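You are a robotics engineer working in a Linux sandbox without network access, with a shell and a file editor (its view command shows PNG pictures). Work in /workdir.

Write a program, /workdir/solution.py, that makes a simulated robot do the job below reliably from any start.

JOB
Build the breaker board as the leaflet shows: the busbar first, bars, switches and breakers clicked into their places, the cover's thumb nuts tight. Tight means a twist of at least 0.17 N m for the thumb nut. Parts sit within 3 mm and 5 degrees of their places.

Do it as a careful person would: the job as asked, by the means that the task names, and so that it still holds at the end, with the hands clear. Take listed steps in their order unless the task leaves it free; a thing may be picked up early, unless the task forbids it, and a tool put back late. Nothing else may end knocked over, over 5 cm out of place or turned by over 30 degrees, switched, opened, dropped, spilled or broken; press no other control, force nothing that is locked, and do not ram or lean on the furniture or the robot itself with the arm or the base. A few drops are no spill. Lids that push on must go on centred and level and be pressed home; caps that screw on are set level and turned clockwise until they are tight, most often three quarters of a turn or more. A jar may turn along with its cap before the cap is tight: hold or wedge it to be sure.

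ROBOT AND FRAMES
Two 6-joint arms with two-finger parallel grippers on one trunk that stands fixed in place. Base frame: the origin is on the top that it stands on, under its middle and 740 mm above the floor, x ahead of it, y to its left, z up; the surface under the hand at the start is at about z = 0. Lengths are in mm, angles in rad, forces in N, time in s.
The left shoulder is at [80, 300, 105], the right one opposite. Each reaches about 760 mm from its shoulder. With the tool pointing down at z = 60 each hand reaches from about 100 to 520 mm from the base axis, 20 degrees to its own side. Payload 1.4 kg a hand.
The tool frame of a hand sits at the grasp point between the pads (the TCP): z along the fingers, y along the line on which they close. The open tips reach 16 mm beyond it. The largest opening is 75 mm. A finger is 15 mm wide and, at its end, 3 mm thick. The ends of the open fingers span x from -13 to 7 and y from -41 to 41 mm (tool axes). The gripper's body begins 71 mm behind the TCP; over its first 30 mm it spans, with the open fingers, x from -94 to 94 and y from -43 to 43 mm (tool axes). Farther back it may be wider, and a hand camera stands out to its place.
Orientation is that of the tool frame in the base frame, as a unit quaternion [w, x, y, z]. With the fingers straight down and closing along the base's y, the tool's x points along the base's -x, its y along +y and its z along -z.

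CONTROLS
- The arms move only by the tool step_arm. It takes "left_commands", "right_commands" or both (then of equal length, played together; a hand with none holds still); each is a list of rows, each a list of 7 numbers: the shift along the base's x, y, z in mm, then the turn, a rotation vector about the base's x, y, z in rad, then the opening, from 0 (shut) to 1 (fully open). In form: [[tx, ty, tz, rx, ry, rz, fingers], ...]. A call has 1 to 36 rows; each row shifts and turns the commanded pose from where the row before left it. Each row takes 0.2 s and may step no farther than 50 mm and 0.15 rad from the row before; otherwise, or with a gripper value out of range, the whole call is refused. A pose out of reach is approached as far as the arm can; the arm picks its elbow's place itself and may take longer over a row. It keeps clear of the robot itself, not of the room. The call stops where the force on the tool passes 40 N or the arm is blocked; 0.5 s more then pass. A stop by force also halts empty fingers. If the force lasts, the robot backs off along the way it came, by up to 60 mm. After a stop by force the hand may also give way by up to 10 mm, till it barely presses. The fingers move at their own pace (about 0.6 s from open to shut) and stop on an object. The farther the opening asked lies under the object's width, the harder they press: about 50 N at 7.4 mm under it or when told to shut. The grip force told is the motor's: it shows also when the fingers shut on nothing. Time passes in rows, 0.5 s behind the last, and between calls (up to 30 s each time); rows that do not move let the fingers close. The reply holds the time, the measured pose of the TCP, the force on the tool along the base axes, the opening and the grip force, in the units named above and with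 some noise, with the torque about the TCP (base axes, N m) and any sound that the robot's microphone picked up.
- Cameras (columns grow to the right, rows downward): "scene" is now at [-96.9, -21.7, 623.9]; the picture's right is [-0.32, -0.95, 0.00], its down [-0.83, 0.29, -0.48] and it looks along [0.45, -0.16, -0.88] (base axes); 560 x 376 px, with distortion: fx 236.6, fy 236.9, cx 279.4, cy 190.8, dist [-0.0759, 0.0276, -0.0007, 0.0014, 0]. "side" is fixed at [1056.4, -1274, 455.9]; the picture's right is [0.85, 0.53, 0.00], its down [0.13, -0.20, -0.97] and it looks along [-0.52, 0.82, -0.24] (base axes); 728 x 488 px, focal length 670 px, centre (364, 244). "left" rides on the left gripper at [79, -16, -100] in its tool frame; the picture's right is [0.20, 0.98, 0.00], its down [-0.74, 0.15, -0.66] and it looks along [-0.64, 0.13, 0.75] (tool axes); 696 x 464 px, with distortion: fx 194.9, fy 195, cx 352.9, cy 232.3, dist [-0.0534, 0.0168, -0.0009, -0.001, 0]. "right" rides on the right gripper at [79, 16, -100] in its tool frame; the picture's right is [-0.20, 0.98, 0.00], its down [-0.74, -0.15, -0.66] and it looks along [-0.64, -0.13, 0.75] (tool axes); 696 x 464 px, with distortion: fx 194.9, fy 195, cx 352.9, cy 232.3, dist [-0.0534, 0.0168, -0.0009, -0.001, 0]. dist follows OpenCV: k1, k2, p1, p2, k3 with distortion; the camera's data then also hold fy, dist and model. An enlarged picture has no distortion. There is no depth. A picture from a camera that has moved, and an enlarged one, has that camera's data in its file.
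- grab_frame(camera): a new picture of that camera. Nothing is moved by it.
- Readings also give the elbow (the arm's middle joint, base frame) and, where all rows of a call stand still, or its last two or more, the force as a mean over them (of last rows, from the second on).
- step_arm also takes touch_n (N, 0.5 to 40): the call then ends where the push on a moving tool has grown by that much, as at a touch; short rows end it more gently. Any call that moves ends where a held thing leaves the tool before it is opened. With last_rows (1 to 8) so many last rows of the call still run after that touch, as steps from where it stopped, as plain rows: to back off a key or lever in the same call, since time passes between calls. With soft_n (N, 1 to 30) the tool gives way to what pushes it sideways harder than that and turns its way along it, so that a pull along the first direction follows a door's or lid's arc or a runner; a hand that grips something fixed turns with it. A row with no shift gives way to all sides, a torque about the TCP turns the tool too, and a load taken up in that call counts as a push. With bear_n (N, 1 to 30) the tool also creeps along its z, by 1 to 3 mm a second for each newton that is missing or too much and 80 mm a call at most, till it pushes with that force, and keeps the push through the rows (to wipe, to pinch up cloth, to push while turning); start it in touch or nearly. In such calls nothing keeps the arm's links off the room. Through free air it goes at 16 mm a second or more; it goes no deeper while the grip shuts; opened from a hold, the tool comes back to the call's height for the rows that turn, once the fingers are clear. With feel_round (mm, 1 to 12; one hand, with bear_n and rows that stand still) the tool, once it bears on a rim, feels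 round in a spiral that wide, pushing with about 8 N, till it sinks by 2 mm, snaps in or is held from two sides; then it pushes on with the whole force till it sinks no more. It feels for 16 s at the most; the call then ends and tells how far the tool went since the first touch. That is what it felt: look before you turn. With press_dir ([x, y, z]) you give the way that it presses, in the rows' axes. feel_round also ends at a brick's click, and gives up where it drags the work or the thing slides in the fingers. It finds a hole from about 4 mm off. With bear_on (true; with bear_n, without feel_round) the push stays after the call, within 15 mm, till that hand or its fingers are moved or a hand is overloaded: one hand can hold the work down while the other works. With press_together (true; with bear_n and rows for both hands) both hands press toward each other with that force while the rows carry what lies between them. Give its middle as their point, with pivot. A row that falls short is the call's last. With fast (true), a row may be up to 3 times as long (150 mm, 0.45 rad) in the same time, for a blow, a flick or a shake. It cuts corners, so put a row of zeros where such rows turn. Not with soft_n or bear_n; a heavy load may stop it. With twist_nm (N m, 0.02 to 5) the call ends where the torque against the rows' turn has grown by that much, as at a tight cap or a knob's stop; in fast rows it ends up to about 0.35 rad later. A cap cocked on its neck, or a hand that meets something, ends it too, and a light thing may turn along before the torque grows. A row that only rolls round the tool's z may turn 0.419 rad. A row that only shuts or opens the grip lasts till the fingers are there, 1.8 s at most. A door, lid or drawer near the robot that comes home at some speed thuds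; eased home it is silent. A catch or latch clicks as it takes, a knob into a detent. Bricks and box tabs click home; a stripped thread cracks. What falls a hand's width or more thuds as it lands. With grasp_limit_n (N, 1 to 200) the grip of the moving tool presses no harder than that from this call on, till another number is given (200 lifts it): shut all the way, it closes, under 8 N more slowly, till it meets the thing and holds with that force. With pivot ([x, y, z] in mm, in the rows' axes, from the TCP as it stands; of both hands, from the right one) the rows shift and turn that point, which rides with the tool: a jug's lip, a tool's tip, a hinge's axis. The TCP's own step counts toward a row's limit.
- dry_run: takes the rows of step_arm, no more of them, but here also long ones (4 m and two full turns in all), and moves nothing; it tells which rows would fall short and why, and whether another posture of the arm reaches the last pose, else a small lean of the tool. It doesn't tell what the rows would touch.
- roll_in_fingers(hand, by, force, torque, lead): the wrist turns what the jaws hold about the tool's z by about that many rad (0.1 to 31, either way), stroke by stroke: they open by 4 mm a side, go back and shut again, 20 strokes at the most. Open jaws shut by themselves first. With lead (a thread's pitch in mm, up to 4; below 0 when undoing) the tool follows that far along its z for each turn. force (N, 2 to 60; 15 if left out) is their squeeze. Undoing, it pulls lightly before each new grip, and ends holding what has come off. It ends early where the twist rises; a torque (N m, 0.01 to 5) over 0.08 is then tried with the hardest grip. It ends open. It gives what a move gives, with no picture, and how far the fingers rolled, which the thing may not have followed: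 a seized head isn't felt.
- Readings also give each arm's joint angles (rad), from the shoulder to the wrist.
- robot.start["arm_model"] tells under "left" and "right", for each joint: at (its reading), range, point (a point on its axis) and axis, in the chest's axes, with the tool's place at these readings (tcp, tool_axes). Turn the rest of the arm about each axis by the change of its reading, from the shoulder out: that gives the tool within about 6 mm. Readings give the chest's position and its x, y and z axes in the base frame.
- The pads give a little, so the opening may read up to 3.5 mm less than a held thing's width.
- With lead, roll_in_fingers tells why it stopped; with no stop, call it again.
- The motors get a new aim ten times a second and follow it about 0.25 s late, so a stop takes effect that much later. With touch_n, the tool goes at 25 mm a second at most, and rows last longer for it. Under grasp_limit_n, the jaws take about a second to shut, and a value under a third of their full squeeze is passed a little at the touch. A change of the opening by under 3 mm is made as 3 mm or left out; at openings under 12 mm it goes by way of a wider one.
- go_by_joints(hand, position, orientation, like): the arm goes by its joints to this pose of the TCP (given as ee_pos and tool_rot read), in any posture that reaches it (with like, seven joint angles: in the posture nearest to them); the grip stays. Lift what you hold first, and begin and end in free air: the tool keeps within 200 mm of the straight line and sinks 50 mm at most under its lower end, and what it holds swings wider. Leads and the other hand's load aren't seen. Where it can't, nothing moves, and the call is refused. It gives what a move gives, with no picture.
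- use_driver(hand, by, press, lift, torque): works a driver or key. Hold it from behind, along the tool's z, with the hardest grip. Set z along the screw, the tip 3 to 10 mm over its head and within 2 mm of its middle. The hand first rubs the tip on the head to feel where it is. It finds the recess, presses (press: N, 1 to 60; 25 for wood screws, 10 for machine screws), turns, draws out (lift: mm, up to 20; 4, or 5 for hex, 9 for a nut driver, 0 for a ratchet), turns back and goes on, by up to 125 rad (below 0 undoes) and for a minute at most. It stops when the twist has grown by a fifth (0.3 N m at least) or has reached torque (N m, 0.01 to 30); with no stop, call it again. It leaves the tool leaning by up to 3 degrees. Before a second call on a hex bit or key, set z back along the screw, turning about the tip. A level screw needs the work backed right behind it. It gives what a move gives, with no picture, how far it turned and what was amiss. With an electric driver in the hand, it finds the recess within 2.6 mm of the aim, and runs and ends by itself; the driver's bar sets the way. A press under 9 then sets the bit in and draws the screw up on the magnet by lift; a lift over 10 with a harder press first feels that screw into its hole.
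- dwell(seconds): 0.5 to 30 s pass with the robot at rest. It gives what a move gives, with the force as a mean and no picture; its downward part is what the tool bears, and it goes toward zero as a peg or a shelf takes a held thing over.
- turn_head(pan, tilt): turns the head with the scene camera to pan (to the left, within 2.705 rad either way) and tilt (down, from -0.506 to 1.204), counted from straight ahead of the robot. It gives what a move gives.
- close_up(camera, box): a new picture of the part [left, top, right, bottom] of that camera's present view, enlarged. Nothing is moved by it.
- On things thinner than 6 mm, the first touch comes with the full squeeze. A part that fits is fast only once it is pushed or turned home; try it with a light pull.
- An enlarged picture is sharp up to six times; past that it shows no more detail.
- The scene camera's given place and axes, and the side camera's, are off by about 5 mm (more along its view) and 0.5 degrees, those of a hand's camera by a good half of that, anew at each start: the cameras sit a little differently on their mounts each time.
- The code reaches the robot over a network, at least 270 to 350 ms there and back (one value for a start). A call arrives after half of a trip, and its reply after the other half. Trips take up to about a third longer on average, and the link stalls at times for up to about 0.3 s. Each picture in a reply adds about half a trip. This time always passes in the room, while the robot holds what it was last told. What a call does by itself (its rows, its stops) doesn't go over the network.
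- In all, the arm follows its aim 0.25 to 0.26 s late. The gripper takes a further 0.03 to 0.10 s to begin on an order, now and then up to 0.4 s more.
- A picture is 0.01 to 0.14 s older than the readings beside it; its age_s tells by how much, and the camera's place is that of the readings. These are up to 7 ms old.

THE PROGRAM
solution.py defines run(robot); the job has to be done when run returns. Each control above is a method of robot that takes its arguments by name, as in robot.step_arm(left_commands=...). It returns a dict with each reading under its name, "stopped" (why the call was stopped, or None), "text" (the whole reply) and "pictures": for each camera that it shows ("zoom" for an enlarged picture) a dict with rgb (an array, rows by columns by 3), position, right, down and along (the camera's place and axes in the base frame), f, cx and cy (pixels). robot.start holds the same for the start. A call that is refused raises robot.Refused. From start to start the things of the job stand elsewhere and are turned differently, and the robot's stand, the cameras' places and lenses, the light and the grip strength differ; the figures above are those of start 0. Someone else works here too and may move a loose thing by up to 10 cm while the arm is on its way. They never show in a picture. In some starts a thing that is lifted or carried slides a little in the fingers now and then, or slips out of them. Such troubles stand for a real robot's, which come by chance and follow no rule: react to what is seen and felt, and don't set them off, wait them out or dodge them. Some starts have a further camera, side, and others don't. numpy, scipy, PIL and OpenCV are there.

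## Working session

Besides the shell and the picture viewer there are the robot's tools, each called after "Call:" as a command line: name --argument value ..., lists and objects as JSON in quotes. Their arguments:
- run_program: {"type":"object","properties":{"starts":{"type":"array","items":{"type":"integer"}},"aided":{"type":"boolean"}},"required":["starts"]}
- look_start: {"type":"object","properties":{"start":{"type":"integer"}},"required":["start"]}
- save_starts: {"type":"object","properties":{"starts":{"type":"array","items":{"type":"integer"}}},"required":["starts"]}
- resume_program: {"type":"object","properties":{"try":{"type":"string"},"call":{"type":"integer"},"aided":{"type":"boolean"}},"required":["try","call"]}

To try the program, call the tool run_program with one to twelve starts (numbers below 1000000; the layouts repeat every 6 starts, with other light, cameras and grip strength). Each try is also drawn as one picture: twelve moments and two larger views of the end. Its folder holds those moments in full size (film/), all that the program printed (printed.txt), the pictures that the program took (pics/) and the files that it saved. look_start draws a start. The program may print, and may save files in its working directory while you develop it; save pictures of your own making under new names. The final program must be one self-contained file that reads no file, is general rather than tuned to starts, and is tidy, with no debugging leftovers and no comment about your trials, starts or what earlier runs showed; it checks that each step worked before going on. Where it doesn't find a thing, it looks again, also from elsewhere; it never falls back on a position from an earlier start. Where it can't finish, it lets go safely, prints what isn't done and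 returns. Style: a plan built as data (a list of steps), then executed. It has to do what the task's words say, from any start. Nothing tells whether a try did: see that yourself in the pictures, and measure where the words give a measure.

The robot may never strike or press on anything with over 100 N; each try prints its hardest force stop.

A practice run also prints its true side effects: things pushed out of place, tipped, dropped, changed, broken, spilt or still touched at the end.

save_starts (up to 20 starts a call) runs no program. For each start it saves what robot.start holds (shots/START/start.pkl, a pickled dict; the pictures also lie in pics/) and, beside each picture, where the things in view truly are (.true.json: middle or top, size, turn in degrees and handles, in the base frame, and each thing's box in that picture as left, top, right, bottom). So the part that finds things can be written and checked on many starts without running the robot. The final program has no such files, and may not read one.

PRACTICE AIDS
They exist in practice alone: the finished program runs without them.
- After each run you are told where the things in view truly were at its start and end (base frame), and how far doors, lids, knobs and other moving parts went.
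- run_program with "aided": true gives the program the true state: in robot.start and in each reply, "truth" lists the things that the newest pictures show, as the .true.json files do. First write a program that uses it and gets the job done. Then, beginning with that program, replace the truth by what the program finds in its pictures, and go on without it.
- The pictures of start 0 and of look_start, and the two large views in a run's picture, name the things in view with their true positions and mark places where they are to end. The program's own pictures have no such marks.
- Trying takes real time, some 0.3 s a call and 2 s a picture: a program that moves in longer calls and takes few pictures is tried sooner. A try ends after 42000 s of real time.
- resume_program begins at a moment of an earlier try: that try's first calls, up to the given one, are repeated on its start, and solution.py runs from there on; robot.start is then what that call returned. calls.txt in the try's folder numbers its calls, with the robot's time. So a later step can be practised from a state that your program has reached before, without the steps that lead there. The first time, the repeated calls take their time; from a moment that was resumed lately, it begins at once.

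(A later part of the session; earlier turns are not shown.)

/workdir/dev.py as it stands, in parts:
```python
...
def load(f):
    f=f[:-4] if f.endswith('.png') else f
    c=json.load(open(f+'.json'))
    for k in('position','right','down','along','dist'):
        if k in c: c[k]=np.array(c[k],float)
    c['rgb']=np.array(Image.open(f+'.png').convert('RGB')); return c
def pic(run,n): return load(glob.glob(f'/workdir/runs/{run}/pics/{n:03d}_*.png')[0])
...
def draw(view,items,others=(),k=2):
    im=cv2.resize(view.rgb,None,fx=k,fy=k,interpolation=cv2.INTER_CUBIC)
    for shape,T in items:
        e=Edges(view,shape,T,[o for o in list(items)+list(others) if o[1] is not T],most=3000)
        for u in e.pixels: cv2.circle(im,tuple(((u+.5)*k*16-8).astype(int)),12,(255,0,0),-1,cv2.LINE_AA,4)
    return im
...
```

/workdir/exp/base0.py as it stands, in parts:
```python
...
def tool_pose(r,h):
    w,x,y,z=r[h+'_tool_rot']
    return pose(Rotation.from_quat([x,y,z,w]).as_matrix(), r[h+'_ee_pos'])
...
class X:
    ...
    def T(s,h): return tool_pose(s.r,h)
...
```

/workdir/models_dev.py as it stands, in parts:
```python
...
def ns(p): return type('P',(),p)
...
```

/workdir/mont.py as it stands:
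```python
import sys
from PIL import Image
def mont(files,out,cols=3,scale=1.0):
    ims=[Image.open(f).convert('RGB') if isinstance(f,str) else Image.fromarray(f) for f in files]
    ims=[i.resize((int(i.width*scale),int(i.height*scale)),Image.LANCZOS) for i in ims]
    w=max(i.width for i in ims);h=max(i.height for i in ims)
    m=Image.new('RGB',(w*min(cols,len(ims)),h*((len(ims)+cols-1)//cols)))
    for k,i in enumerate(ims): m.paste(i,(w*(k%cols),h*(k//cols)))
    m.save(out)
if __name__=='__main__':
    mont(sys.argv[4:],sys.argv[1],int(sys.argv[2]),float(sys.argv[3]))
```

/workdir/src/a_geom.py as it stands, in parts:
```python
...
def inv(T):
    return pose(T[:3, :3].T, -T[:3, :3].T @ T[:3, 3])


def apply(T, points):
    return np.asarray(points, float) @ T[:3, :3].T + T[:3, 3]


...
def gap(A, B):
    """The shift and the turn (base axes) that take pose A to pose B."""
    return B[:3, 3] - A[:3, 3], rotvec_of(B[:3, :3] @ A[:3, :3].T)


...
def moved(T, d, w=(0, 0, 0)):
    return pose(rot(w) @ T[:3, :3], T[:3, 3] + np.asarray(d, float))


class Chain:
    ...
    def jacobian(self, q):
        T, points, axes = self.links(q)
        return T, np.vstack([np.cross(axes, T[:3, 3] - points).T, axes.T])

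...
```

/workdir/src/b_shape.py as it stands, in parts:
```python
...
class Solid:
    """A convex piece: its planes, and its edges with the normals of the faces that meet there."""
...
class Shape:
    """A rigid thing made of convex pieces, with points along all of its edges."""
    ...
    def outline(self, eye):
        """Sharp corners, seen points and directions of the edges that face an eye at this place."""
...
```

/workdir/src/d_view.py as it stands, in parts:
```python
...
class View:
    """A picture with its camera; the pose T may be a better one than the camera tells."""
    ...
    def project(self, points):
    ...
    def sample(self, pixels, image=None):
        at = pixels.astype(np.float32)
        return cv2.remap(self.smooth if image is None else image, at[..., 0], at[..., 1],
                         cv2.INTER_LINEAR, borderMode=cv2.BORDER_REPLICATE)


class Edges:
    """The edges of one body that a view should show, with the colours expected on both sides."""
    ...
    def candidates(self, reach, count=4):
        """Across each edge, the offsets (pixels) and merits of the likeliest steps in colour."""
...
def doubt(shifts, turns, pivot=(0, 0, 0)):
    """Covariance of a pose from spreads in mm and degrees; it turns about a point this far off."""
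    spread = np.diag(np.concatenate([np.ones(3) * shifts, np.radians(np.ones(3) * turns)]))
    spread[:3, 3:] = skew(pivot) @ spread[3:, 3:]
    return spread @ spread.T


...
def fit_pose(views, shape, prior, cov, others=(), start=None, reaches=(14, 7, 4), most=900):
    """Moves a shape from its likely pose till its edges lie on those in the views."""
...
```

```bash
cd /workdir && ls runs runs/008*/ runs/008*/pics | head -120; cat exp/e4.py; cat t.py; cat t3.py; python3 -c "
import pickle
P=pickle.load(open('board2.pkl','rb'));print(P[0] if isinstance(P,(list,tuple)) else P)"
```

```text
runs:
002_start1
003_start0
003_start1
003_start2
003_start3
003_start4
003_start5
004_start6
005_start6
006_start6
007_start6
008_start6

runs/008_start6/:
calls.txt
film
film.png
log.pkl
pics
printed.txt
solution.py

runs/008_start6/pics:
000_left.json
000_left.png
000_right.json
000_right.png
000_scene.json
000_scene.png
000_side.json
000_side.png
009_left.json
009_left.png
010_zoom.json
010_zoom.png
011_right.json
011_right.png
012_zoom.json
012_zoom.png
015_left.json
015_left.png
016_zoom.json
016_zoom.png
017_right.json
017_right.png
018_zoom.json
018_zoom.png
020_left.json
020_left.png
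021_zoom.json
021_zoom.png
022_right.json
022_right.png
024_zoom.json
024_zoom.png
026_left.json
026_left.png
027_zoom.json
027_zoom.png
028_right.json
028_right.png
029_zoom.json
029_zoom.png
033_left.json
033_left.png
034_zoom.json
034_zoom.png
037_left.json
037_left.png
039_zoom.json
039_zoom.png
def run(robot):
    x=X(robot)
    x.go('right',hand(330,-250,165,0,5),verbose=False)
    x.go('right',hand(290,-20,160,0,8),n=2,verbose=False)
    x.go('left',hand(300,250,165,0,5),verbose=False)
    x.go('left',hand(260,150,200,-80,42),n=2)
    def shots(own=True):
        T=x.T('right')
        x.frame('left'); x.zoom('left',apply(T,(0,0,-20)),3.5)
        if own:
            x.frame('right'); x.zoom('right',apply(T,(0,0,-5)),4)
    shots()
    for g in (0.6,0.25,0):
        x.grip['right']=g; x.rows('right',[[0]*6+[g]]*5); print(x.r['right_width']); shots()
    x.go('right',hand(290,-20,160,70,8),n=2,verbose=False); shots(False)
    x.grip['right']=.4
    x.go('right',hand(290,-20,160,90,8),n=2,verbose=False); shots(False)
    x.save()
from dev import *
from scipy.optimize import least_squares
exec(open('models_dev.py').read()); exec(open('exp/base0.py').read())
log=pickle.load(open('runs/008_start6/log.pkl','rb'))
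vs=[];Ws=[75,45.1,19,0]
s6=pickle.load(open('shots/6/start.pkl','rb')); M=inv(tool_pose(s6,'right'))@View(s6['pictures']['right']).T
for n in (12,18,24,29):
    v=View(pic('008_start6',n)); v.T=M; vs.append(v)   # tool frame as the world
F=np.diag([-1.,1,-1,1])
for v in vs: v.T=F@v.T
P=dict(FP); T=F.copy(); free=['x1','x2','b0','b1','b2','t0','t1','t2','g1','g2','z1']
for it,reach in enumerate((20,14,10,8,6,4,4,3,3)):
    H=np.linalg.inv(np.diag(np.r_[[3.]*3,[.006]*3,[3.]*len(free)]**2)); g=H@np.r_[np.concatenate(gap(T,F)),[FP[k]-P[k] for k in free]]
    for v,w in zip(vs,Ws):
        S=Shape(fingers(P,w),1.037); e=Edges(v,S,T)
        pl,me=e.candidates(reach); sig=reach/3
        like=me*np.exp(-.5*(pl/sig/1.5)**2); sh=like/(like.sum(1,keepdims=True)+.05)
        eye=apply(inv(T),v.T[:3,3]); J=e.jacobian(T,T[:3,3])
        Jd=[]
        for k in free:
            o=Shape(fingers({**P,k:P[k]+1e-4},w),1.037).outline(eye)[1]
            Jd.append((((o[e.index]-e.local)@T[:3,:3].T)*J[:,:3]).sum(1)/1e-4)
        J=np.hstack([J,np.stack(Jd,1)]); ww=e.weight/sig**2*.3
        H+=J.T@(J*(ww*sh.sum(1))[:,None]); g+=J.T@(ww*(sh*pl).sum(1))
    d=np.linalg.solve(H,g); T=moved(T,d[:3],d[3:6])
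    for k,x in zip(free,d[6:]): P[k]+=x
print({k:round(v,1) for k,v in P.items()},(inv(F)@T)[:3,3],np.degrees(gap(F,T)[1]))
mont([draw(v,[(Shape(fingers(P,w),1.5),T)],k=1) for v,w in zip(vs,Ws)][::2],'pics/m.png',2)
S=Shape(fingers(P,75),1.5)
for h in('left','right'):
  out=[]
  for k in range(18):
    s=pickle.load(open(f'shots/{k}/start.pkl','rb')); v=View(s['pictures'][h]); M=inv(tool_pose(s,h))@v.T; v.T=F@M
    f=fit_pose([v],S,F,doubt(3,.1)+doubt(0,.3,v.T[:3,3]),reaches=(8,5,3,3))
    out.append(np.r_[M[:3,3],(inv(f.T)@v.T)[:3,3],f.score])
  out=np.array(out);print(h,out.mean(0),out.std(0),(out[:,:3]-out[:,3:6]).std(0)); print(out[6])
from dev import *
from scipy.optimize import least_squares
exec(open('exp/base0.py').read())
s=pickle.load(open('shots/6/start.pkl','rb'))
c=Chain(s['arm_model']['right'],np.array(s['chest position']))
M=inv(tool_pose(s,'right'))@View(s['pictures']['right']).T
data=pickle.load(open('cal.pkl','rb'))
data=data[:8]+[d for d in data[8:] if d[5]>0.5]
qs=[c.inverse(d[2]@inv(M)) for d in data]
def grav(q):
    T,p,a=c.links(q); pts=[(p[1]+p[2])/2,(p[2]+p[3])/2,p[4],(p[5]+T[:3,3])/2]; m=[1.2,1.,.5,.9]
    tau=np.zeros(6)
    for k,(x,mm) in enumerate(zip(pts,m)):
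        for j in range([2,3,5,6][k]): tau[j]+=np.cross(x-p[j],[0,0,-9.8*mm])@a[j]/1000
    return tau
G=[grav(q) for q in qs]
for mode in (0,1):
    def res(x,show=False):
        B=flat_pose(420.7+x[0],-152.8+x[1],np.radians(-44.5)+x[2]/100,x[21]); out=[]
        for d,q,g in zip(data,qs,G):
            cam=c.forward(q+x[3:9]/1000+mode*g*x[15:21]/1000)@pose(rot(x[12:15]/1000),x[9:12])@M
            e=np.concatenate(gap(d[3],d[2]@inv(cam)@B))
            tool=cam@inv(M); dd,w=gap(tool,B@inv(d[3])@d[2]@inv(M))
            if show: print(d[0][:3],d[1],dd.round(1),np.degrees(w).round(2))
            out+=list(dd/.5)+list(w/.003)
        return np.r_[out,x[:3]/10,x[3:9]/30,x[9:12]/5,x[12:15]/10,x[15:21]/5,x[21]]
    r=least_squares(res,np.zeros(22)); print(mode,r.cost,r.x.round(1)); res(r.x,True)
for k in range(18):
    s=pickle.load(open(f'shots/{k}/start.pkl','rb')); v=View(s['pictures']['right'])
    if k<8: print(k,(inv(tool_pose(s,'right'))@v.T)[:3,3],np.degrees(rotvec_of((inv(tool_pose(s,'right'))@v.T)[:3,:3]@M[:3,:3].T)),v.focal,v.centre,v.rgb.shape)
{'L': np.float64(116.10522619002683), 'W': np.float64(81.01427611228281), 'H': np.float64(19.815720191959116), 't': 3, 'fl': 3, 'rz': np.float64(28.16503708115648), 'rw': np.float64(17.367888858120853), 'rl': np.float64(93.88600564405189), 'pitch': 18, 'sl': np.float64(5.460839954704443), 'sw': np.float64(2.4354379270283624), 'es': np.float64(90.84521033489773), 'et': 3, 'ez': np.float64(39.474140225120536), 'hx': np.float64(47.92466869138668), 'hy': np.float64(63.9989722215435), 'hl': np.float64(41.266893848443964), 'hw': np.float64(9.492897044350027), 'hz': np.float64(19.878593693240145), 'hf': np.float64(16.174428518739003), 'ht': 3, 'hg': np.float64(11.907970026906478), 'cy': np.float64(-36.42224787643866), 'cw': np.float64(6.82901297036123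), 'ct': np.float64(2.6512837856484204), 'cx0': np.float64(70.1216704686073), 'cx1': np.float64(91.52432852548601), 'cz': np.float64(11.869455837930866), 'px': np.float64(102.12662930295812), 'py': np.float64(61.97449028011969), 'pr': np.float64(5.574301130773894), 'pz': np.float64(71.14451846286444), 'sr': np.float64(3.1709878809846277), 'sz': np.float64(84.47747146751777), 'tx': 137, 'tw': 11, 'tz': 3, 'pw': np.float64(14.107275948018156), 'rt': 1.5}
```

View /workdir/start0/pics/000_scene.png

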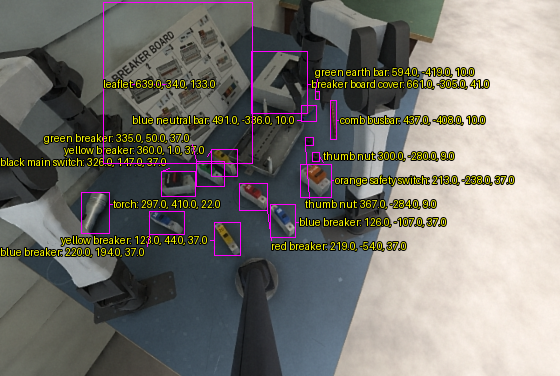

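View /workdir/start0/pics/000_right.png

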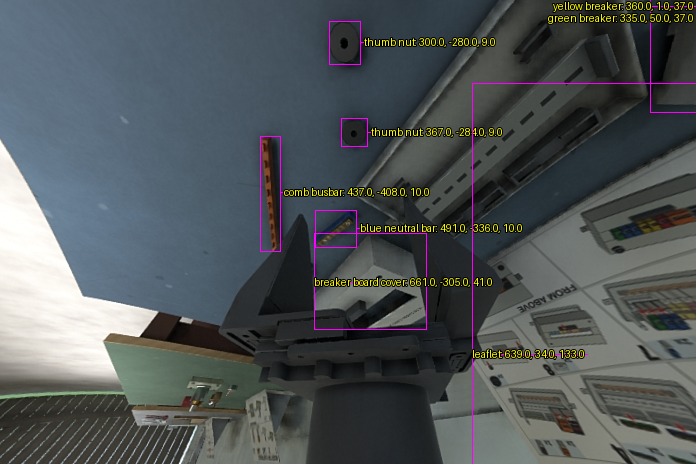

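View /workdir/start0/pics/000_side.png

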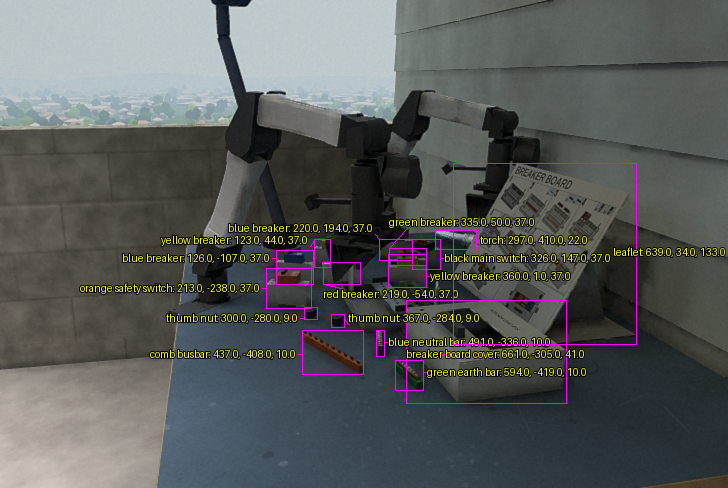

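```bash
cd /workdir && python3 mont.py pics/m.png 2 1 runs/008_start6/pics/0{12,18,24,29,27,39}_zoom.png; cat runs/008_start6/printed.txt | head -30
```

```text
go left [260. 150. 200.] err [-3.8  4.4 -0.2] [1.1 1.  2.8] F [1.1, 0.8, 1.5]
go left [260. 150. 200.] err [-2.8  0.7  1.6] [ 0.1 -0.7 -0.2] F [-0.3, 0.5, 1.3]
45.1
19.0
0.0
```

View /workdir/pics/m.png

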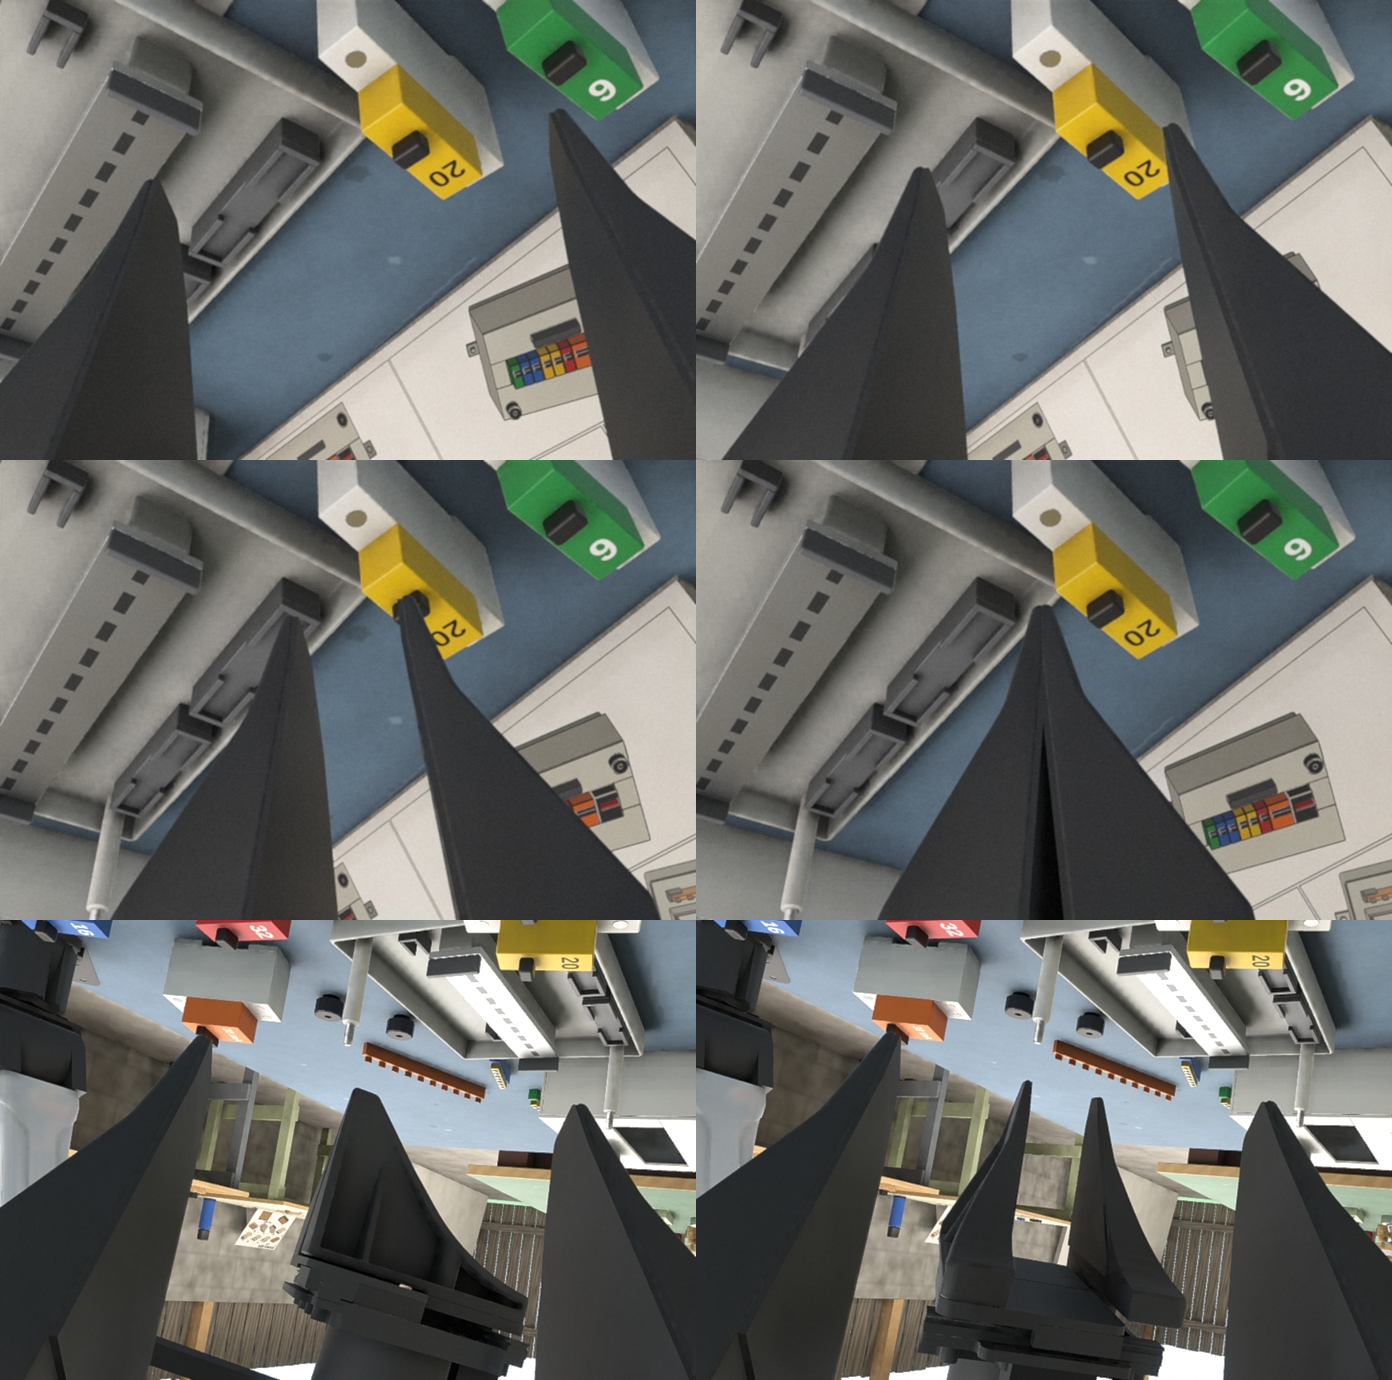

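```bash
cd /workdir && cat > t.py <<'EOF'
from dev import *
exec(open('exp/base0.py').read())
vs=[];Ws=[75,45.1,19,0]
s6=pickle.load(open('shots/6/start.pkl','rb')); M=inv(tool_pose(s6,'right'))@View(s6['pictures']['right']).T
print(M[:3,3])
eye=M[:3,3]
for n in (12,18,24,29):
    v=View(pic('008_start6',n)); v.T=M; vs.append(v)
# rectified: rows = elevation angle about y, cols = y/rho
ths=np.radians(np.arange(29,60,0.05)); us=np.arange(-.6,.4,.001)
ims=[]
for v in vs:
    TH,U=np.meshgrid(ths,us,indexing='ij')
    P=eye+100*np.stack([-np.sin(TH),U,np.cos(TH)],-1)
    ims.append(v.sample(v.project(P),v.rgb))
mont(ims,'pics/m.png',2,0.8)
for i in range(20,len(ths),20):
    out=[]
    for im,w in zip(ims,Ws):
        g=im[i].astype(float); d=(g.max(1)<75)&(g[:,2]-g[:,0]<14)
        d=cv2.morphologyEx(d.astype('u1')[None],cv2.MORPH_OPEN,np.ones((1,7)))[0]
        e=np.flatnonzero(np.diff(d.astype(int)))
        out.append((us[e]+.0005).round(3))
    print(round(np.degrees(ths[i]),1),*[' '.join(f'{a:.3f}' for a in o)+' |' for o in out])
EOF
python3 t.py
```

```text
[ 76.63  14.44 -98.84]
30.0 -0.411 -0.389 -0.099 -0.079 0.074 0.083 0.157 0.182 0.185 0.211 | -0.415 -0.392 -0.093 -0.081 0.074 0.083 0.156 0.178 0.183 0.210 | -0.412 -0.389 -0.099 -0.079 0.075 0.090 0.158 0.180 0.185 0.212 | -0.413 -0.390 -0.108 -0.079 0.074 0.090 0.158 0.180 0.185 0.212 |
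31.0 -0.329 -0.312 -0.196 -0.152 0.165 0.192 | -0.332 -0.315 -0.198 -0.156 0.164 0.188 | -0.331 -0.310 -0.196 -0.154 0.166 0.191 | -0.331 -0.310 -0.197 -0.149 0.166 0.190 |
32.0 -0.447 -0.425 -0.349 -0.330 -0.188 -0.126 | -0.450 -0.429 -0.351 -0.334 -0.219 -0.212 -0.189 -0.127 | -0.448 -0.425 -0.349 -0.329 -0.216 -0.207 -0.188 -0.126 | -0.449 -0.426 -0.351 -0.327 -0.218 -0.194 -0.189 -0.124 |
33.0 -0.368 -0.348 -0.238 -0.231 -0.192 -0.183 -0.166 -0.123 -0.015 -0.007 | -0.371 -0.352 -0.167 -0.127 -0.019 -0.008 | -0.369 -0.348 -0.238 -0.228 -0.193 -0.181 -0.166 -0.124 -0.017 -0.006 | -0.370 -0.347 -0.239 -0.222 -0.192 -0.181 -0.166 -0.123 -0.018 -0.006 |
34.0 -0.479 -0.461 -0.395 -0.358 -0.259 -0.252 -0.169 -0.155 -0.142 -0.134 -0.043 -0.017 -0.011 0.002 0.157 0.185 | -0.480 -0.464 -0.390 -0.372 -0.288 -0.254 -0.171 -0.157 -0.046 -0.021 -0.013 0.001 0.055 0.079 | -0.478 -0.461 -0.388 -0.367 -0.259 -0.246 -0.197 -0.155 -0.142 -0.134 -0.044 0.003 | -0.479 -0.462 -0.388 -0.367 -0.260 -0.236 -0.172 -0.155 -0.142 -0.134 -0.121 -0.087 -0.044 -0.019 -0.012 0.002 |
35.0 -0.500 -0.484 -0.411 -0.355 -0.188 -0.178 -0.042 -0.010 0.155 0.195 | -0.503 -0.486 -0.409 -0.390 -0.301 -0.253 -0.189 -0.180 -0.043 -0.014 0.055 0.086 | -0.500 -0.483 -0.406 -0.386 -0.207 -0.165 -0.041 -0.008 | -0.501 -0.483 -0.407 -0.386 -0.280 -0.265 -0.192 -0.177 -0.162 -0.155 -0.129 -0.084 -0.042 -0.012 |
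36.0 -0.426 -0.351 -0.301 -0.294 0.153 0.205 0.326 0.333 | -0.427 -0.411 -0.314 -0.250 0.056 0.094 0.328 0.339 | -0.424 -0.405 -0.301 -0.293 -0.217 -0.164 -0.038 -0.003 0.327 0.347 | -0.427 -0.406 -0.301 -0.287 -0.142 -0.081 0.329 0.341 0.346 0.355 |
37.0 -0.534 -0.514 -0.443 -0.349 -0.290 -0.280 -0.219 -0.212 0.152 0.216 | -0.536 -0.518 -0.446 -0.427 -0.326 -0.248 -0.221 -0.213 0.058 0.101 | -0.534 -0.514 -0.444 -0.425 -0.321 -0.314 -0.289 -0.278 -0.228 -0.162 -0.038 0.007 | -0.536 -0.514 -0.445 -0.424 -0.322 -0.313 -0.290 -0.277 -0.219 -0.210 -0.147 -0.078 |
38.0 -0.461 -0.350 -0.253 -0.229 0.152 0.225 | -0.554 -0.546 -0.464 -0.447 -0.339 -0.231 0.054 0.109 | -0.552 -0.544 -0.463 -0.443 -0.254 -0.163 -0.038 0.007 | -0.552 -0.544 -0.463 -0.442 -0.300 -0.293 -0.253 -0.228 -0.156 -0.075 |
39.0 -0.480 -0.339 -0.322 -0.309 -0.276 -0.268 0.152 0.236 | -0.482 -0.466 -0.358 -0.250 0.054 0.116 | -0.481 -0.462 -0.362 -0.338 -0.322 -0.306 -0.278 -0.268 -0.253 -0.164 -0.037 0.013 | -0.482 -0.461 -0.363 -0.337 -0.322 -0.305 -0.279 -0.268 -0.164 -0.071 |
40.0 -0.584 -0.566 -0.498 -0.319 -0.307 -0.290 0.151 0.245 | -0.586 -0.568 -0.501 -0.484 -0.366 -0.251 0.053 0.124 | -0.584 -0.566 -0.499 -0.481 -0.361 -0.319 -0.307 -0.290 -0.260 -0.164 -0.037 0.019 | -0.586 -0.566 -0.500 -0.480 -0.361 -0.319 -0.308 -0.290 -0.173 -0.068 |
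41.0 -0.586 -0.512 -0.352 -0.338 -0.298 0.154 0.260 | -0.588 -0.384 -0.251 0.053 0.136 | -0.584 -0.338 -0.298 -0.274 -0.165 -0.036 0.028 | -0.584 -0.338 -0.299 -0.186 -0.059 |
42.0 -0.532 -0.352 0.155 0.276 | -0.402 -0.252 0.053 0.149 | -0.344 -0.334 -0.291 -0.165 -0.035 0.040 | -0.343 -0.335 -0.201 -0.050 |
43.0 -0.552 -0.353 0.155 0.293 | -0.421 -0.253 0.053 0.163 | -0.313 -0.165 -0.035 0.052 | -0.363 -0.356 -0.216 -0.040 |
44.0 -0.582 -0.574 -0.355 0.155 0.309 | -0.580 -0.542 -0.536 -0.439 -0.253 0.054 0.178 | -0.576 -0.542 -0.528 -0.432 -0.423 -0.375 -0.367 -0.327 -0.166 -0.034 0.063 | -0.574 -0.544 -0.528 -0.434 -0.422 -0.376 -0.367 -0.231 -0.030 |
45.0 -0.354 0.155 | -0.586 -0.506 -0.498 -0.458 -0.255 0.055 0.192 | -0.584 -0.506 -0.494 -0.408 -0.400 -0.395 -0.381 -0.343 -0.167 -0.034 0.075 | -0.584 -0.510 -0.485 -0.448 -0.439 -0.408 -0.400 -0.397 -0.381 -0.245 -0.019 |
46.0 -0.356 0.156 | -0.476 -0.256 0.055 0.205 | -0.491 -0.482 -0.451 -0.422 -0.409 -0.402 -0.359 -0.167 -0.033 0.087 | -0.493 -0.482 -0.452 -0.421 -0.410 -0.401 -0.260 -0.010 |
47.0 -0.357 0.157 | -0.556 -0.544 -0.494 -0.256 0.056 0.218 | -0.558 -0.542 -0.454 -0.432 -0.374 -0.168 -0.031 0.099 | -0.564 -0.542 -0.455 -0.432 -0.274 -0.000 |
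48.0 -0.358 0.158 | -0.514 -0.257 0.092 0.231 | -0.505 -0.494 -0.452 -0.443 -0.390 -0.169 -0.030 0.109 | -0.512 -0.493 -0.455 -0.443 -0.289 0.010 |
49.0 -0.359 0.101 0.153 0.159 | -0.530 -0.258 0.095 0.245 | -0.458 -0.450 -0.406 -0.170 -0.029 0.152 | -0.461 -0.449 -0.303 0.020 0.107 0.154 |
50.0 -0.359 0.160 | -0.548 -0.259 0.098 0.258 | -0.422 -0.170 -0.027 0.133 0.172 0.196 | -0.417 -0.404 -0.318 0.030 0.097 0.107 0.176 0.197 |
51.0 -0.356 0.059 0.072 0.161 | -0.566 -0.259 0.101 0.271 | -0.437 -0.172 -0.027 0.152 0.172 0.198 | -0.365 -0.356 -0.332 0.040 0.148 0.158 0.172 0.198 |
52.0 -0.360 -0.340 -0.332 0.161 | -0.582 -0.259 0.104 0.301 | -0.452 -0.172 -0.025 0.155 | -0.346 0.050 |
53.0 -0.361 -0.343 -0.322 0.162 | -0.598 -0.259 0.107 | -0.467 -0.173 -0.025 0.167 | -0.359 0.060 |
54.0 -0.361 -0.346 -0.316 0.162 | -0.261 0.109 | -0.480 -0.174 -0.023 0.178 | -0.372 0.070 |
55.0 -0.362 -0.348 -0.332 0.163 | -0.262 0.112 | -0.483 -0.174 -0.022 0.189 | -0.381 0.079 |
56.0 -0.363 -0.350 -0.331 0.163 | -0.262 0.114 | -0.483 -0.175 -0.171 -0.163 -0.022 0.200 | -0.382 0.089 |
57.0 -0.364 -0.351 -0.332 0.163 | -0.264 0.116 | -0.484 -0.176 -0.020 0.211 | -0.383 0.098 |
58.0 -0.365 -0.352 -0.334 0.164 | -0.265 0.113 | -0.484 -0.178 -0.023 0.215 | -0.384 0.100 |
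59.0 -0.366 -0.353 -0.334 0.161 | -0.267 0.110 | -0.485 -0.180 -0.026 0.214 | -0.385 0.097 |
```

View /workdir/pics/m.png

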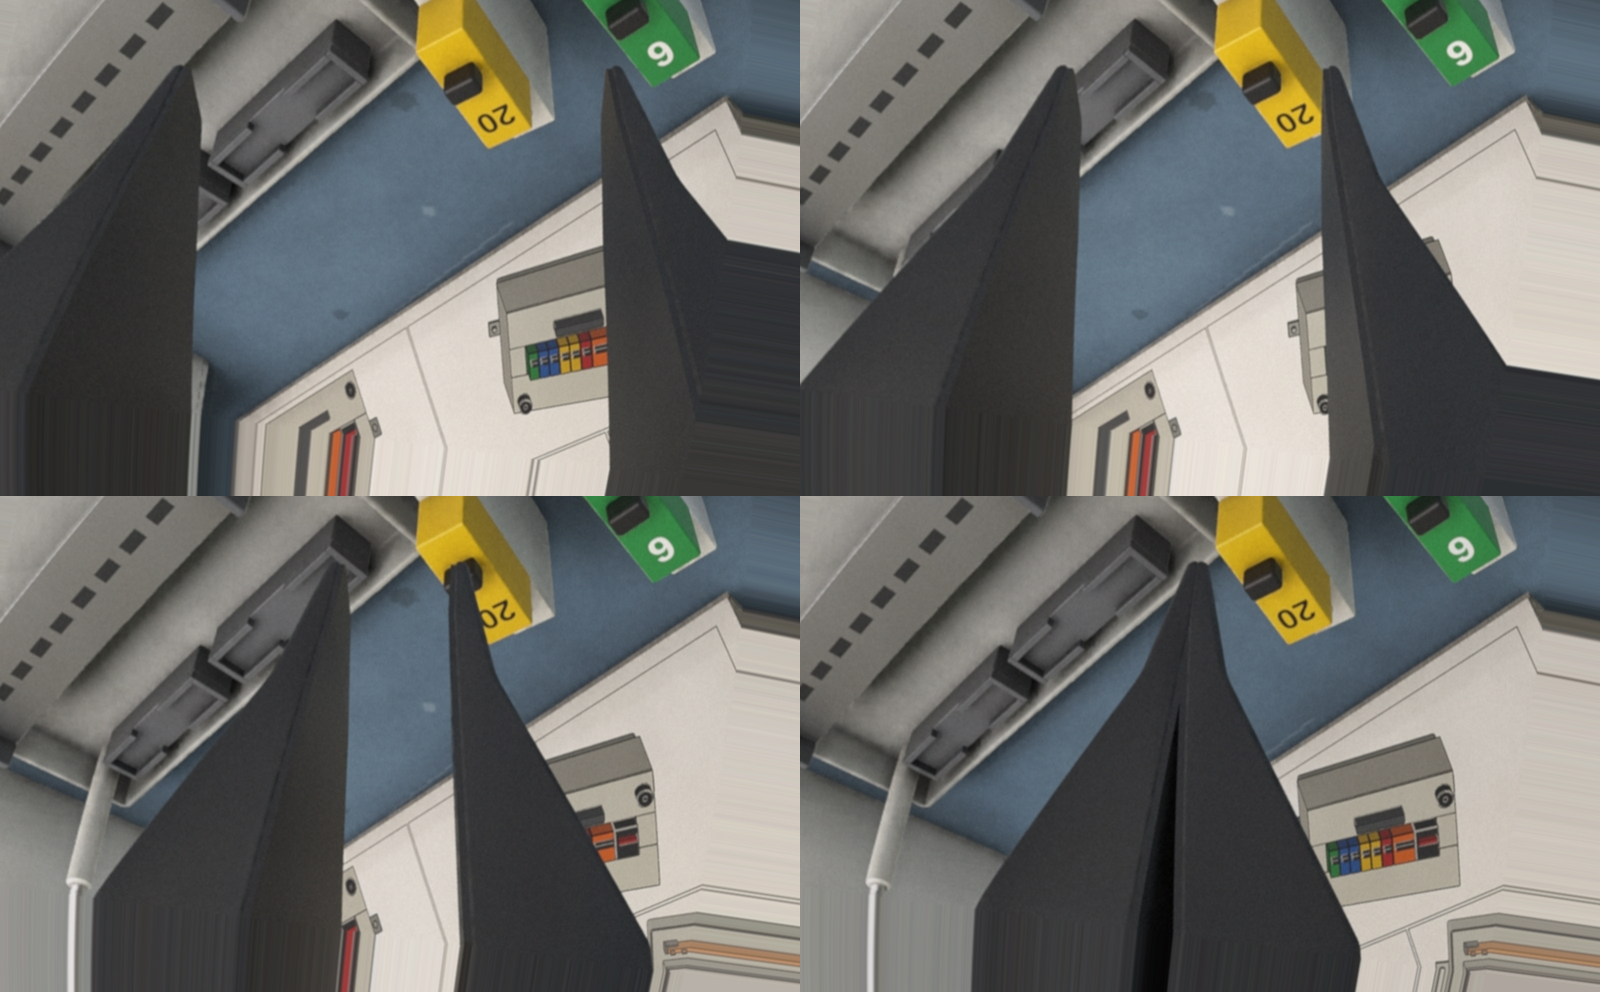

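```bash
cd /workdir && cat >> models_dev.py <<'EOF'
def fingers2(w,dx=0,dz=0):
    # z, near x, far x, inner, outer
    R=[(19,-3.5,-14.5,0,2.6),(13.4,-2.8,-22,0,3.8),(-5.5,-2.8,-38.8,.8,7.6),(-45,-2.8,-70,3,25.2)]
    s=[]
    for a in(-1,1):
        ring=lambda z,x,b,g,t:[(x+dx,a*(w/2+g),z+dz),(b+dx,a*(w/2+g+.5*(z<15)),z+dz),(x+dx,a*(w/2+t),z+dz),(b+dx,a*(w/2+g+2.6),z+dz)]
        s+=[Solid(ring(*R[i])+ring(*R[i+1]),(55,55,57)) for i in range(3)]
    return s
EOF
cat > t.py <<'EOF'
from dev import *
exec(open('models_dev.py').read()); exec(open('exp/base0.py').read())
vs=[];Ws=[75,45.1,19,0]
s6=pickle.load(open('shots/6/start.pkl','rb')); M=inv(tool_pose(s6,'right'))@View(s6['pictures']['right']).T
F=np.diag([-1.,1,-1,1]); ims=[]
for n,w in zip((12,18,24,29),Ws):
    v=View(pic('008_start6',n)); v.T=F@M; S=Shape(fingers2(w),1.5)
    f=fit_pose([v],S,F,doubt(3,.1)+doubt(0,.3,v.T[:3,3]),reaches=(8,5,3,3)); print(f.score,(inv(f.T)@v.T)[:3,3])
    ims.append(draw(v,[(S,f.T)],k=1))
S=Shape(fingers2(75),1.5)
for h in('left','right'):
  out=[]
  for k in range(18):
    s=pickle.load(open(f'shots/{k}/start.pkl','rb')); v=View(s['pictures'][h]); M=inv(tool_pose(s,h))@v.T; v.T=F@M
    f=fit_pose([v],S,F,doubt(6,.1)+doubt(0,.3,v.T[:3,3]),reaches=(14,10,8,5,3,3))
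    out.append(np.r_[M[:3,3],(inv(f.T)@v.T)[:3,3],f.score])
    if k==6: ims.append(draw(v,[(S,f.T)],k=2)[250:714,350:1046])
  out=np.array(out);print(h,out.mean(0),out.std(0),(out[:,:3]-out[:,3:6]).std(0)); print(out)
mont(ims,'pics/m.png',2)
EOF
python3 t.py
```

```text
0.502314351038941 [  77.6    14.55 -100.89]
0.4803631566368774 [  79.24   15.44 -102.4 ]
0.5435039253553751 [  78.49   15.81 -100.08]
0.592630158811578 [ 79.19  15.67 -98.82]
left [ 78.59 -16.38 -99.72  70.79 -16.8  -94.08   0.43] [0.25 0.23 0.15 2.69 2.41 2.96 0.04] [2.67 2.38 2.97]
[[  78.63  -16.08  -99.83   66.23  -13.64  -91.95    0.43]
 [  78.51  -16.67  -99.63   71.17  -12.94  -96.57    0.4 ]
 [  78.86  -16.32  -99.65   69.8   -16.23  -97.07    0.4 ]
 [  78.63  -16.38  -99.71   69.09  -15.15  -96.02    0.41]
 [  78.76  -16.29  -99.54   71.76  -16.58  -92.18    0.47]
 [  78.47  -16.4   -99.97   71.13  -21.77  -92.76    0.49]
 [  78.83  -16.27  -99.53   71.68  -16.14  -93.57    0.41]
 [  78.2   -16.67  -99.43   69.    -16.54  -88.77    0.41]
 [  78.46  -16.22 -100.01   68.75  -15.19  -91.86    0.4 ]
 [  78.93  -16.48  -99.73   72.51  -17.02  -93.83    0.45]
 [  78.57  -16.49  -99.74   76.23  -20.11  -93.2     0.48]
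 [  78.07  -16.19  -99.68   71.08  -15.38  -91.52    0.48]
 [  78.63  -16.48  -99.63   75.85  -20.28 -101.04    0.42]
 [  78.81  -16.27  -99.83   73.54  -18.44  -96.16    0.36]
 [  78.63  -16.98  -99.84   69.27  -16.95  -94.09    0.41]
 [  78.93  -15.98  -99.81   70.29  -13.56  -93.76    0.42]
 [  78.17  -16.19  -99.65   71.28  -20.03  -98.72    0.5 ]
 [  78.6   -16.44  -99.77   65.58  -16.54  -90.41    0.48]]
right [  78.12   16.23 -100.01   71.75   17.01  -94.6     0.38] [0.84 0.94 0.3  2.87 2.4  3.31 0.04] [3.08 2.38 3.41]
[[  79.45   16.89 -100.     74.98   17.56  -99.46    0.37]
 [  76.94   16.4  -100.09   71.3    19.58  -95.04    0.29]
 [  77.64   15.4  -100.13   73.3    18.6   -95.34    0.41]
 [  77.31   16.9  -100.16   70.46   18.21  -95.57    0.43]
 [  78.67   15.    -99.95   70.35   13.29  -91.86    0.4 ]
 [  77.93   15.79 -100.04   71.7    22.3   -93.72    0.37]
 [  76.63   14.44  -98.84   77.66   15.02  -99.12    0.39]
 [  77.34   16.79  -99.98   69.06   15.72  -89.86    0.37]
 [  78.99   17.24 -100.27   67.63   18.94  -91.06    0.3 ]
 [  79.5    15.77 -100.05   71.98   17.23  -97.51    0.39]
 [  78.89   17.4  -100.07   72.89   13.56  -95.9     0.41]
 [  78.34   17.28  -99.92   68.91   15.09  -91.17    0.41]
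 [  77.55   16.11 -100.35   76.83   19.3   -96.49    0.39]
 [  78.12   15.09 -100.05   67.58   14.76  -91.47    0.34]
 [  77.34   15.81 -100.13   68.12   14.58  -88.52    0.41]
 [  79.09   15.07 -100.17   71.71   15.76  -97.4     0.33]
 [  78.58   17.3   -99.98   74.02   16.72  -93.47    0.42]
 [  77.81   17.44 -100.02   72.98   19.92  -99.8     0.36]]
```

View /workdir/pics/m.png

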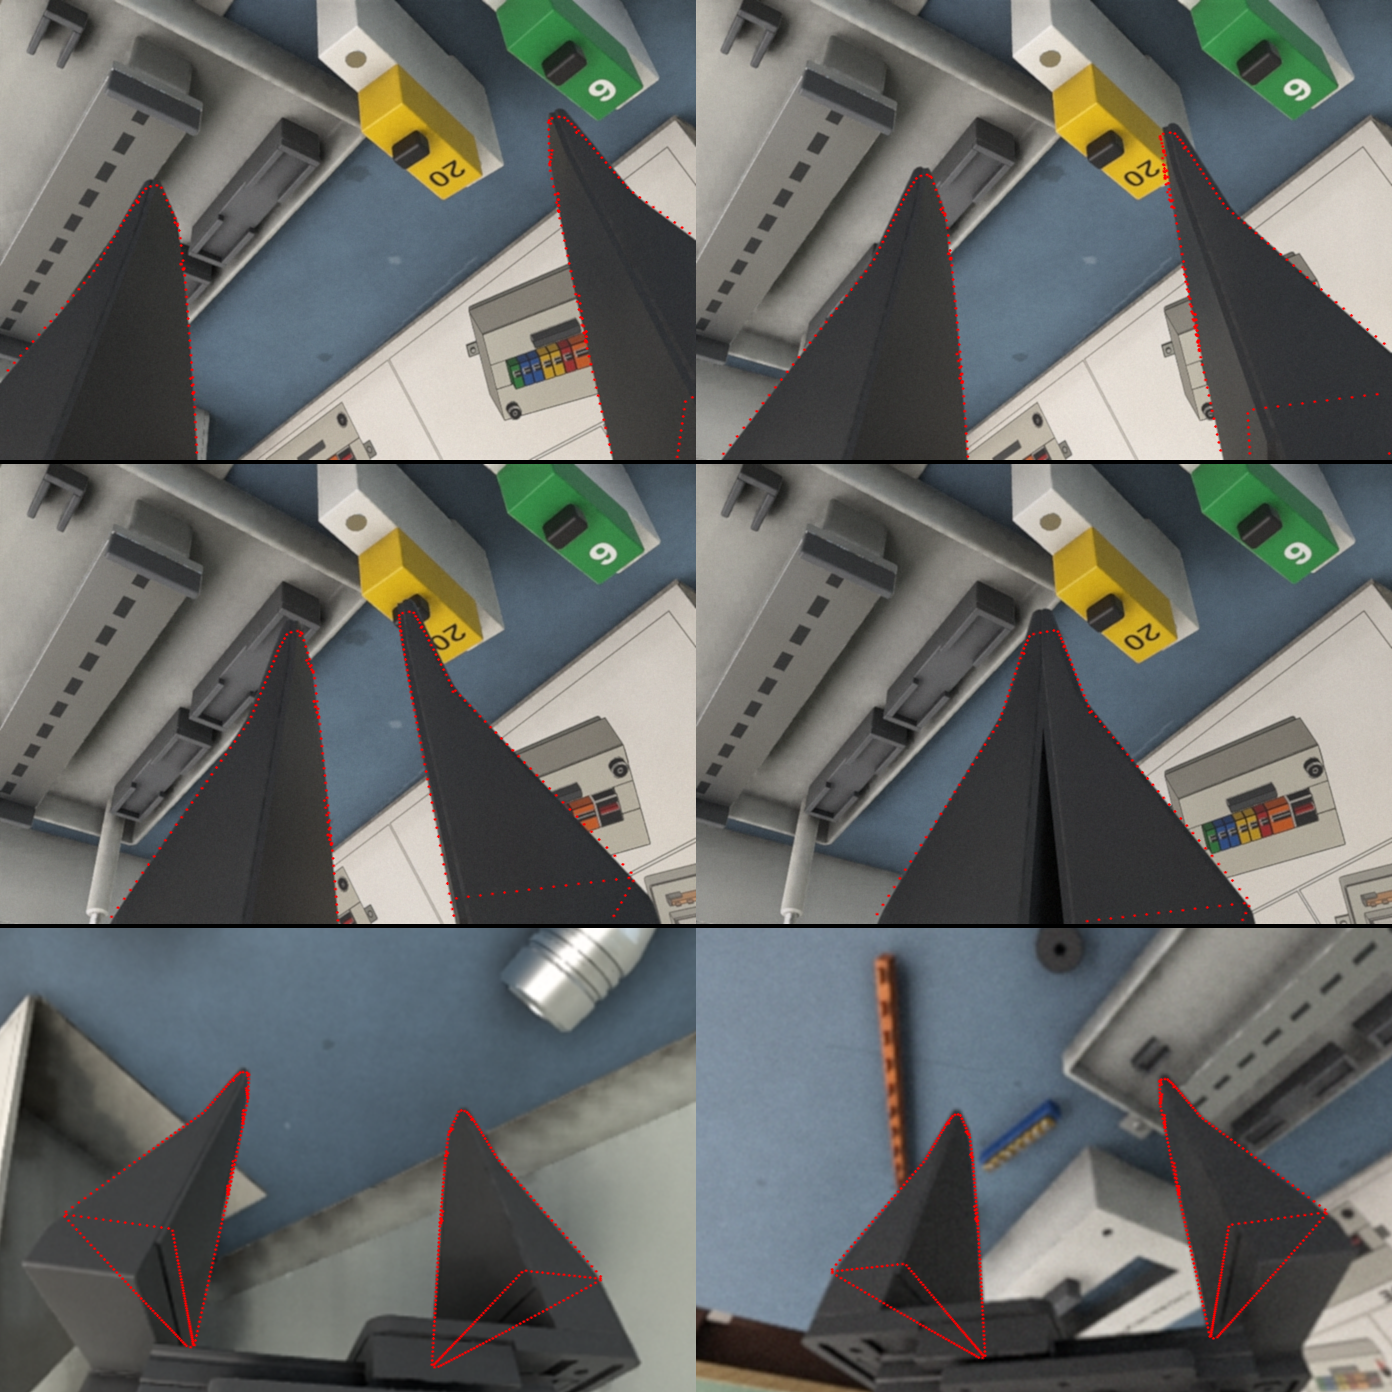

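```bash
cd /workdir && cat >> models_dev.py <<'EOF'
F3=dict(x0=3.8,b0=-7.2,t0=2.6,z0=14.5,x1=4.5,b1=-14.7,t1=3.8,z1=8.4,x2=4.5,b2=-31.5,g2=.8,t2=7.6,z2=-10.5,x3=4.5,b3=-66.,g3=3.2,t3=27.4,gb=.5)
def fingers3(p,w):
    P=ns(p); R=[(P.z0,P.x0,P.b0,0,P.t0),(P.z1,P.x1,P.b1,0,P.t1),(P.z2,P.x2,P.b2,P.g2,P.t2),(-55,P.x3,P.b3,P.g3,P.t3)]
    s=[]
    for a in(-1,1):
        ring=lambda z,x,b,g,t:[(x,a*(w/2+g),z),(b,a*(w/2+g+P.gb*(z<12)),z),(x,a*(w/2+t),z),(b,a*(w/2+g+2.6),z)]
        s+=[Solid(ring(*R[i])+ring(*R[i+1]),(55,55,57)) for i in range(3)]
    return s
EOF
cat > t.py <<'EOF'
from dev import *
exec(open('models_dev.py').read()); exec(open('exp/base0.py').read())
vs=[];Ws=[75,45.1,19]
s6=pickle.load(open('shots/6/start.pkl','rb')); M=inv(tool_pose(s6,'right'))@View(s6['pictures']['right']).T
M[:3,3]=(84,14.6,-103.8)
F=np.diag([-1.,1,-1,1])
for n in (12,18,24):
    v=View(pic('008_start6',n)); v.T=F@M; vs.append(v)
P=dict(F3); T=F.copy(); free=['x0','z0','b0','b1','b2','b3','t0','t1','t2','t3','g2','g3','z2','x2','x3']
for it,reach in enumerate((8,6,4,4,3,3)):
    H=np.linalg.inv(np.diag(np.r_[[.3]*3,[.004]*3,[1.]*len(free)]**2)); g=H@np.r_[np.concatenate(gap(T,F)),[F3[k]-P[k] for k in free]]
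    for v,w in zip(vs,Ws):
        S=Shape(fingers3(P,w),.737); e=Edges(v,S,T)
        pl,me=e.candidates(reach); sig=reach/3
        like=me*np.exp(-.5*(pl/sig/1.5)**2); sh=like/(like.sum(1,keepdims=True)+.05)
        eye=apply(inv(T),v.T[:3,3]); J=e.jacobian(T,T[:3,3])
        Jd=[]
        for k in free:
            o=Shape(fingers3({**P,k:P[k]+1e-4},w),.737).outline(eye)[1]
            o0=S.outline(eye)[1]
            if o.shape!=o0.shape: Jd.append(np.zeros(len(e))); continue
            j=(((o[e.index]-e.local)@T[:3,:3].T)*J[:,:3]).sum(1)/1e-4
            Jd.append(np.where(np.abs(j)<100,j,0))
        J=np.hstack([J,np.stack(Jd,1)]); ww=e.weight/sig**2*.3
        H+=J.T@(J*(ww*sh.sum(1))[:,None]); g+=J.T@(ww*(sh*pl).sum(1))
    d=np.linalg.solve(H,g); T=moved(T,d[:3],d[3:6])
    for k,x in zip(free,d[6:]): P[k]+=x
print({k:round(float(v),1) for k,v in P.items()},(inv(F)@T)[:3,3],np.degrees(gap(F,T)[1]))
ims=[]
for v,w in zip(vs,Ws):
    S=Shape(fingers3(P,w),1.)
    f=fit_pose([v],S,F,doubt(3,.1)+doubt(0,.3,v.T[:3,3]),reaches=(8,5,3,3)); print(f.score,(inv(f.T)@v.T)[:3,3])
    ims.append(draw(v,[(S,f.T)],k=1))
mont(ims[:2],'pics/m.png',2)
S=Shape(fingers3(P,75),1.)
for h in('left','right'):
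  out=[]
  for k in range(18):
    s=pickle.load(open(f'shots/{k}/start.pkl','rb')); v=View(s['pictures'][h]); M=inv(tool_pose(s,h))@v.T; v.T=F@M
    f=fit_pose([v],S,F,doubt(4,.1)+doubt(0,.3,v.T[:3,3]),reaches=(10,8,5,3,3))
    out.append(np.r_[M[:3,3],(inv(f.T)@v.T)[:3,3],f.score])
  out=np.array(out);print(h,out.mean(0),out.std(0),out[6])
EOF
python3 t.py
```

```text
{'x0': 2.9, 'b0': -5.7, 't0': 3.4, 'z0': 16.0, 'x1': 4.5, 'b1': -16.4, 't1': 4.2, 'z1': 8.4, 'x2': 4.1, 'b2': -30.2, 'g2': 0.2, 't2': 7.4, 'z2': -9.4, 'x3': 4.5, 'b3': -66.3, 'g3': 3.2, 't3': 26.2, 'gb': 0.5} [ 0.52 -0.22  1.1 ] [ 0.04  0.53 -0.29]
0.6198486803368392 [  84.06   14.55 -104.57]
0.5881997455392746 [  84.6    14.79 -104.91]
0.6189224105091669 [  84.11   14.75 -104.1 ]
left [ 78.59 -16.38 -99.72  76.79 -15.9  -98.12   0.45] [0.25 0.23 0.15 2.63 2.16 2.95 0.04] [ 78.83 -16.27 -99.53  77.55 -15.2  -97.75   0.43]
right [  78.12   16.23 -100.01   77.9    16.11  -99.2     0.42] [0.84 0.94 0.3  2.69 2.24 3.31 0.04] [  76.63   14.44  -98.84   83.69   14.51 -103.91    0.42]
```

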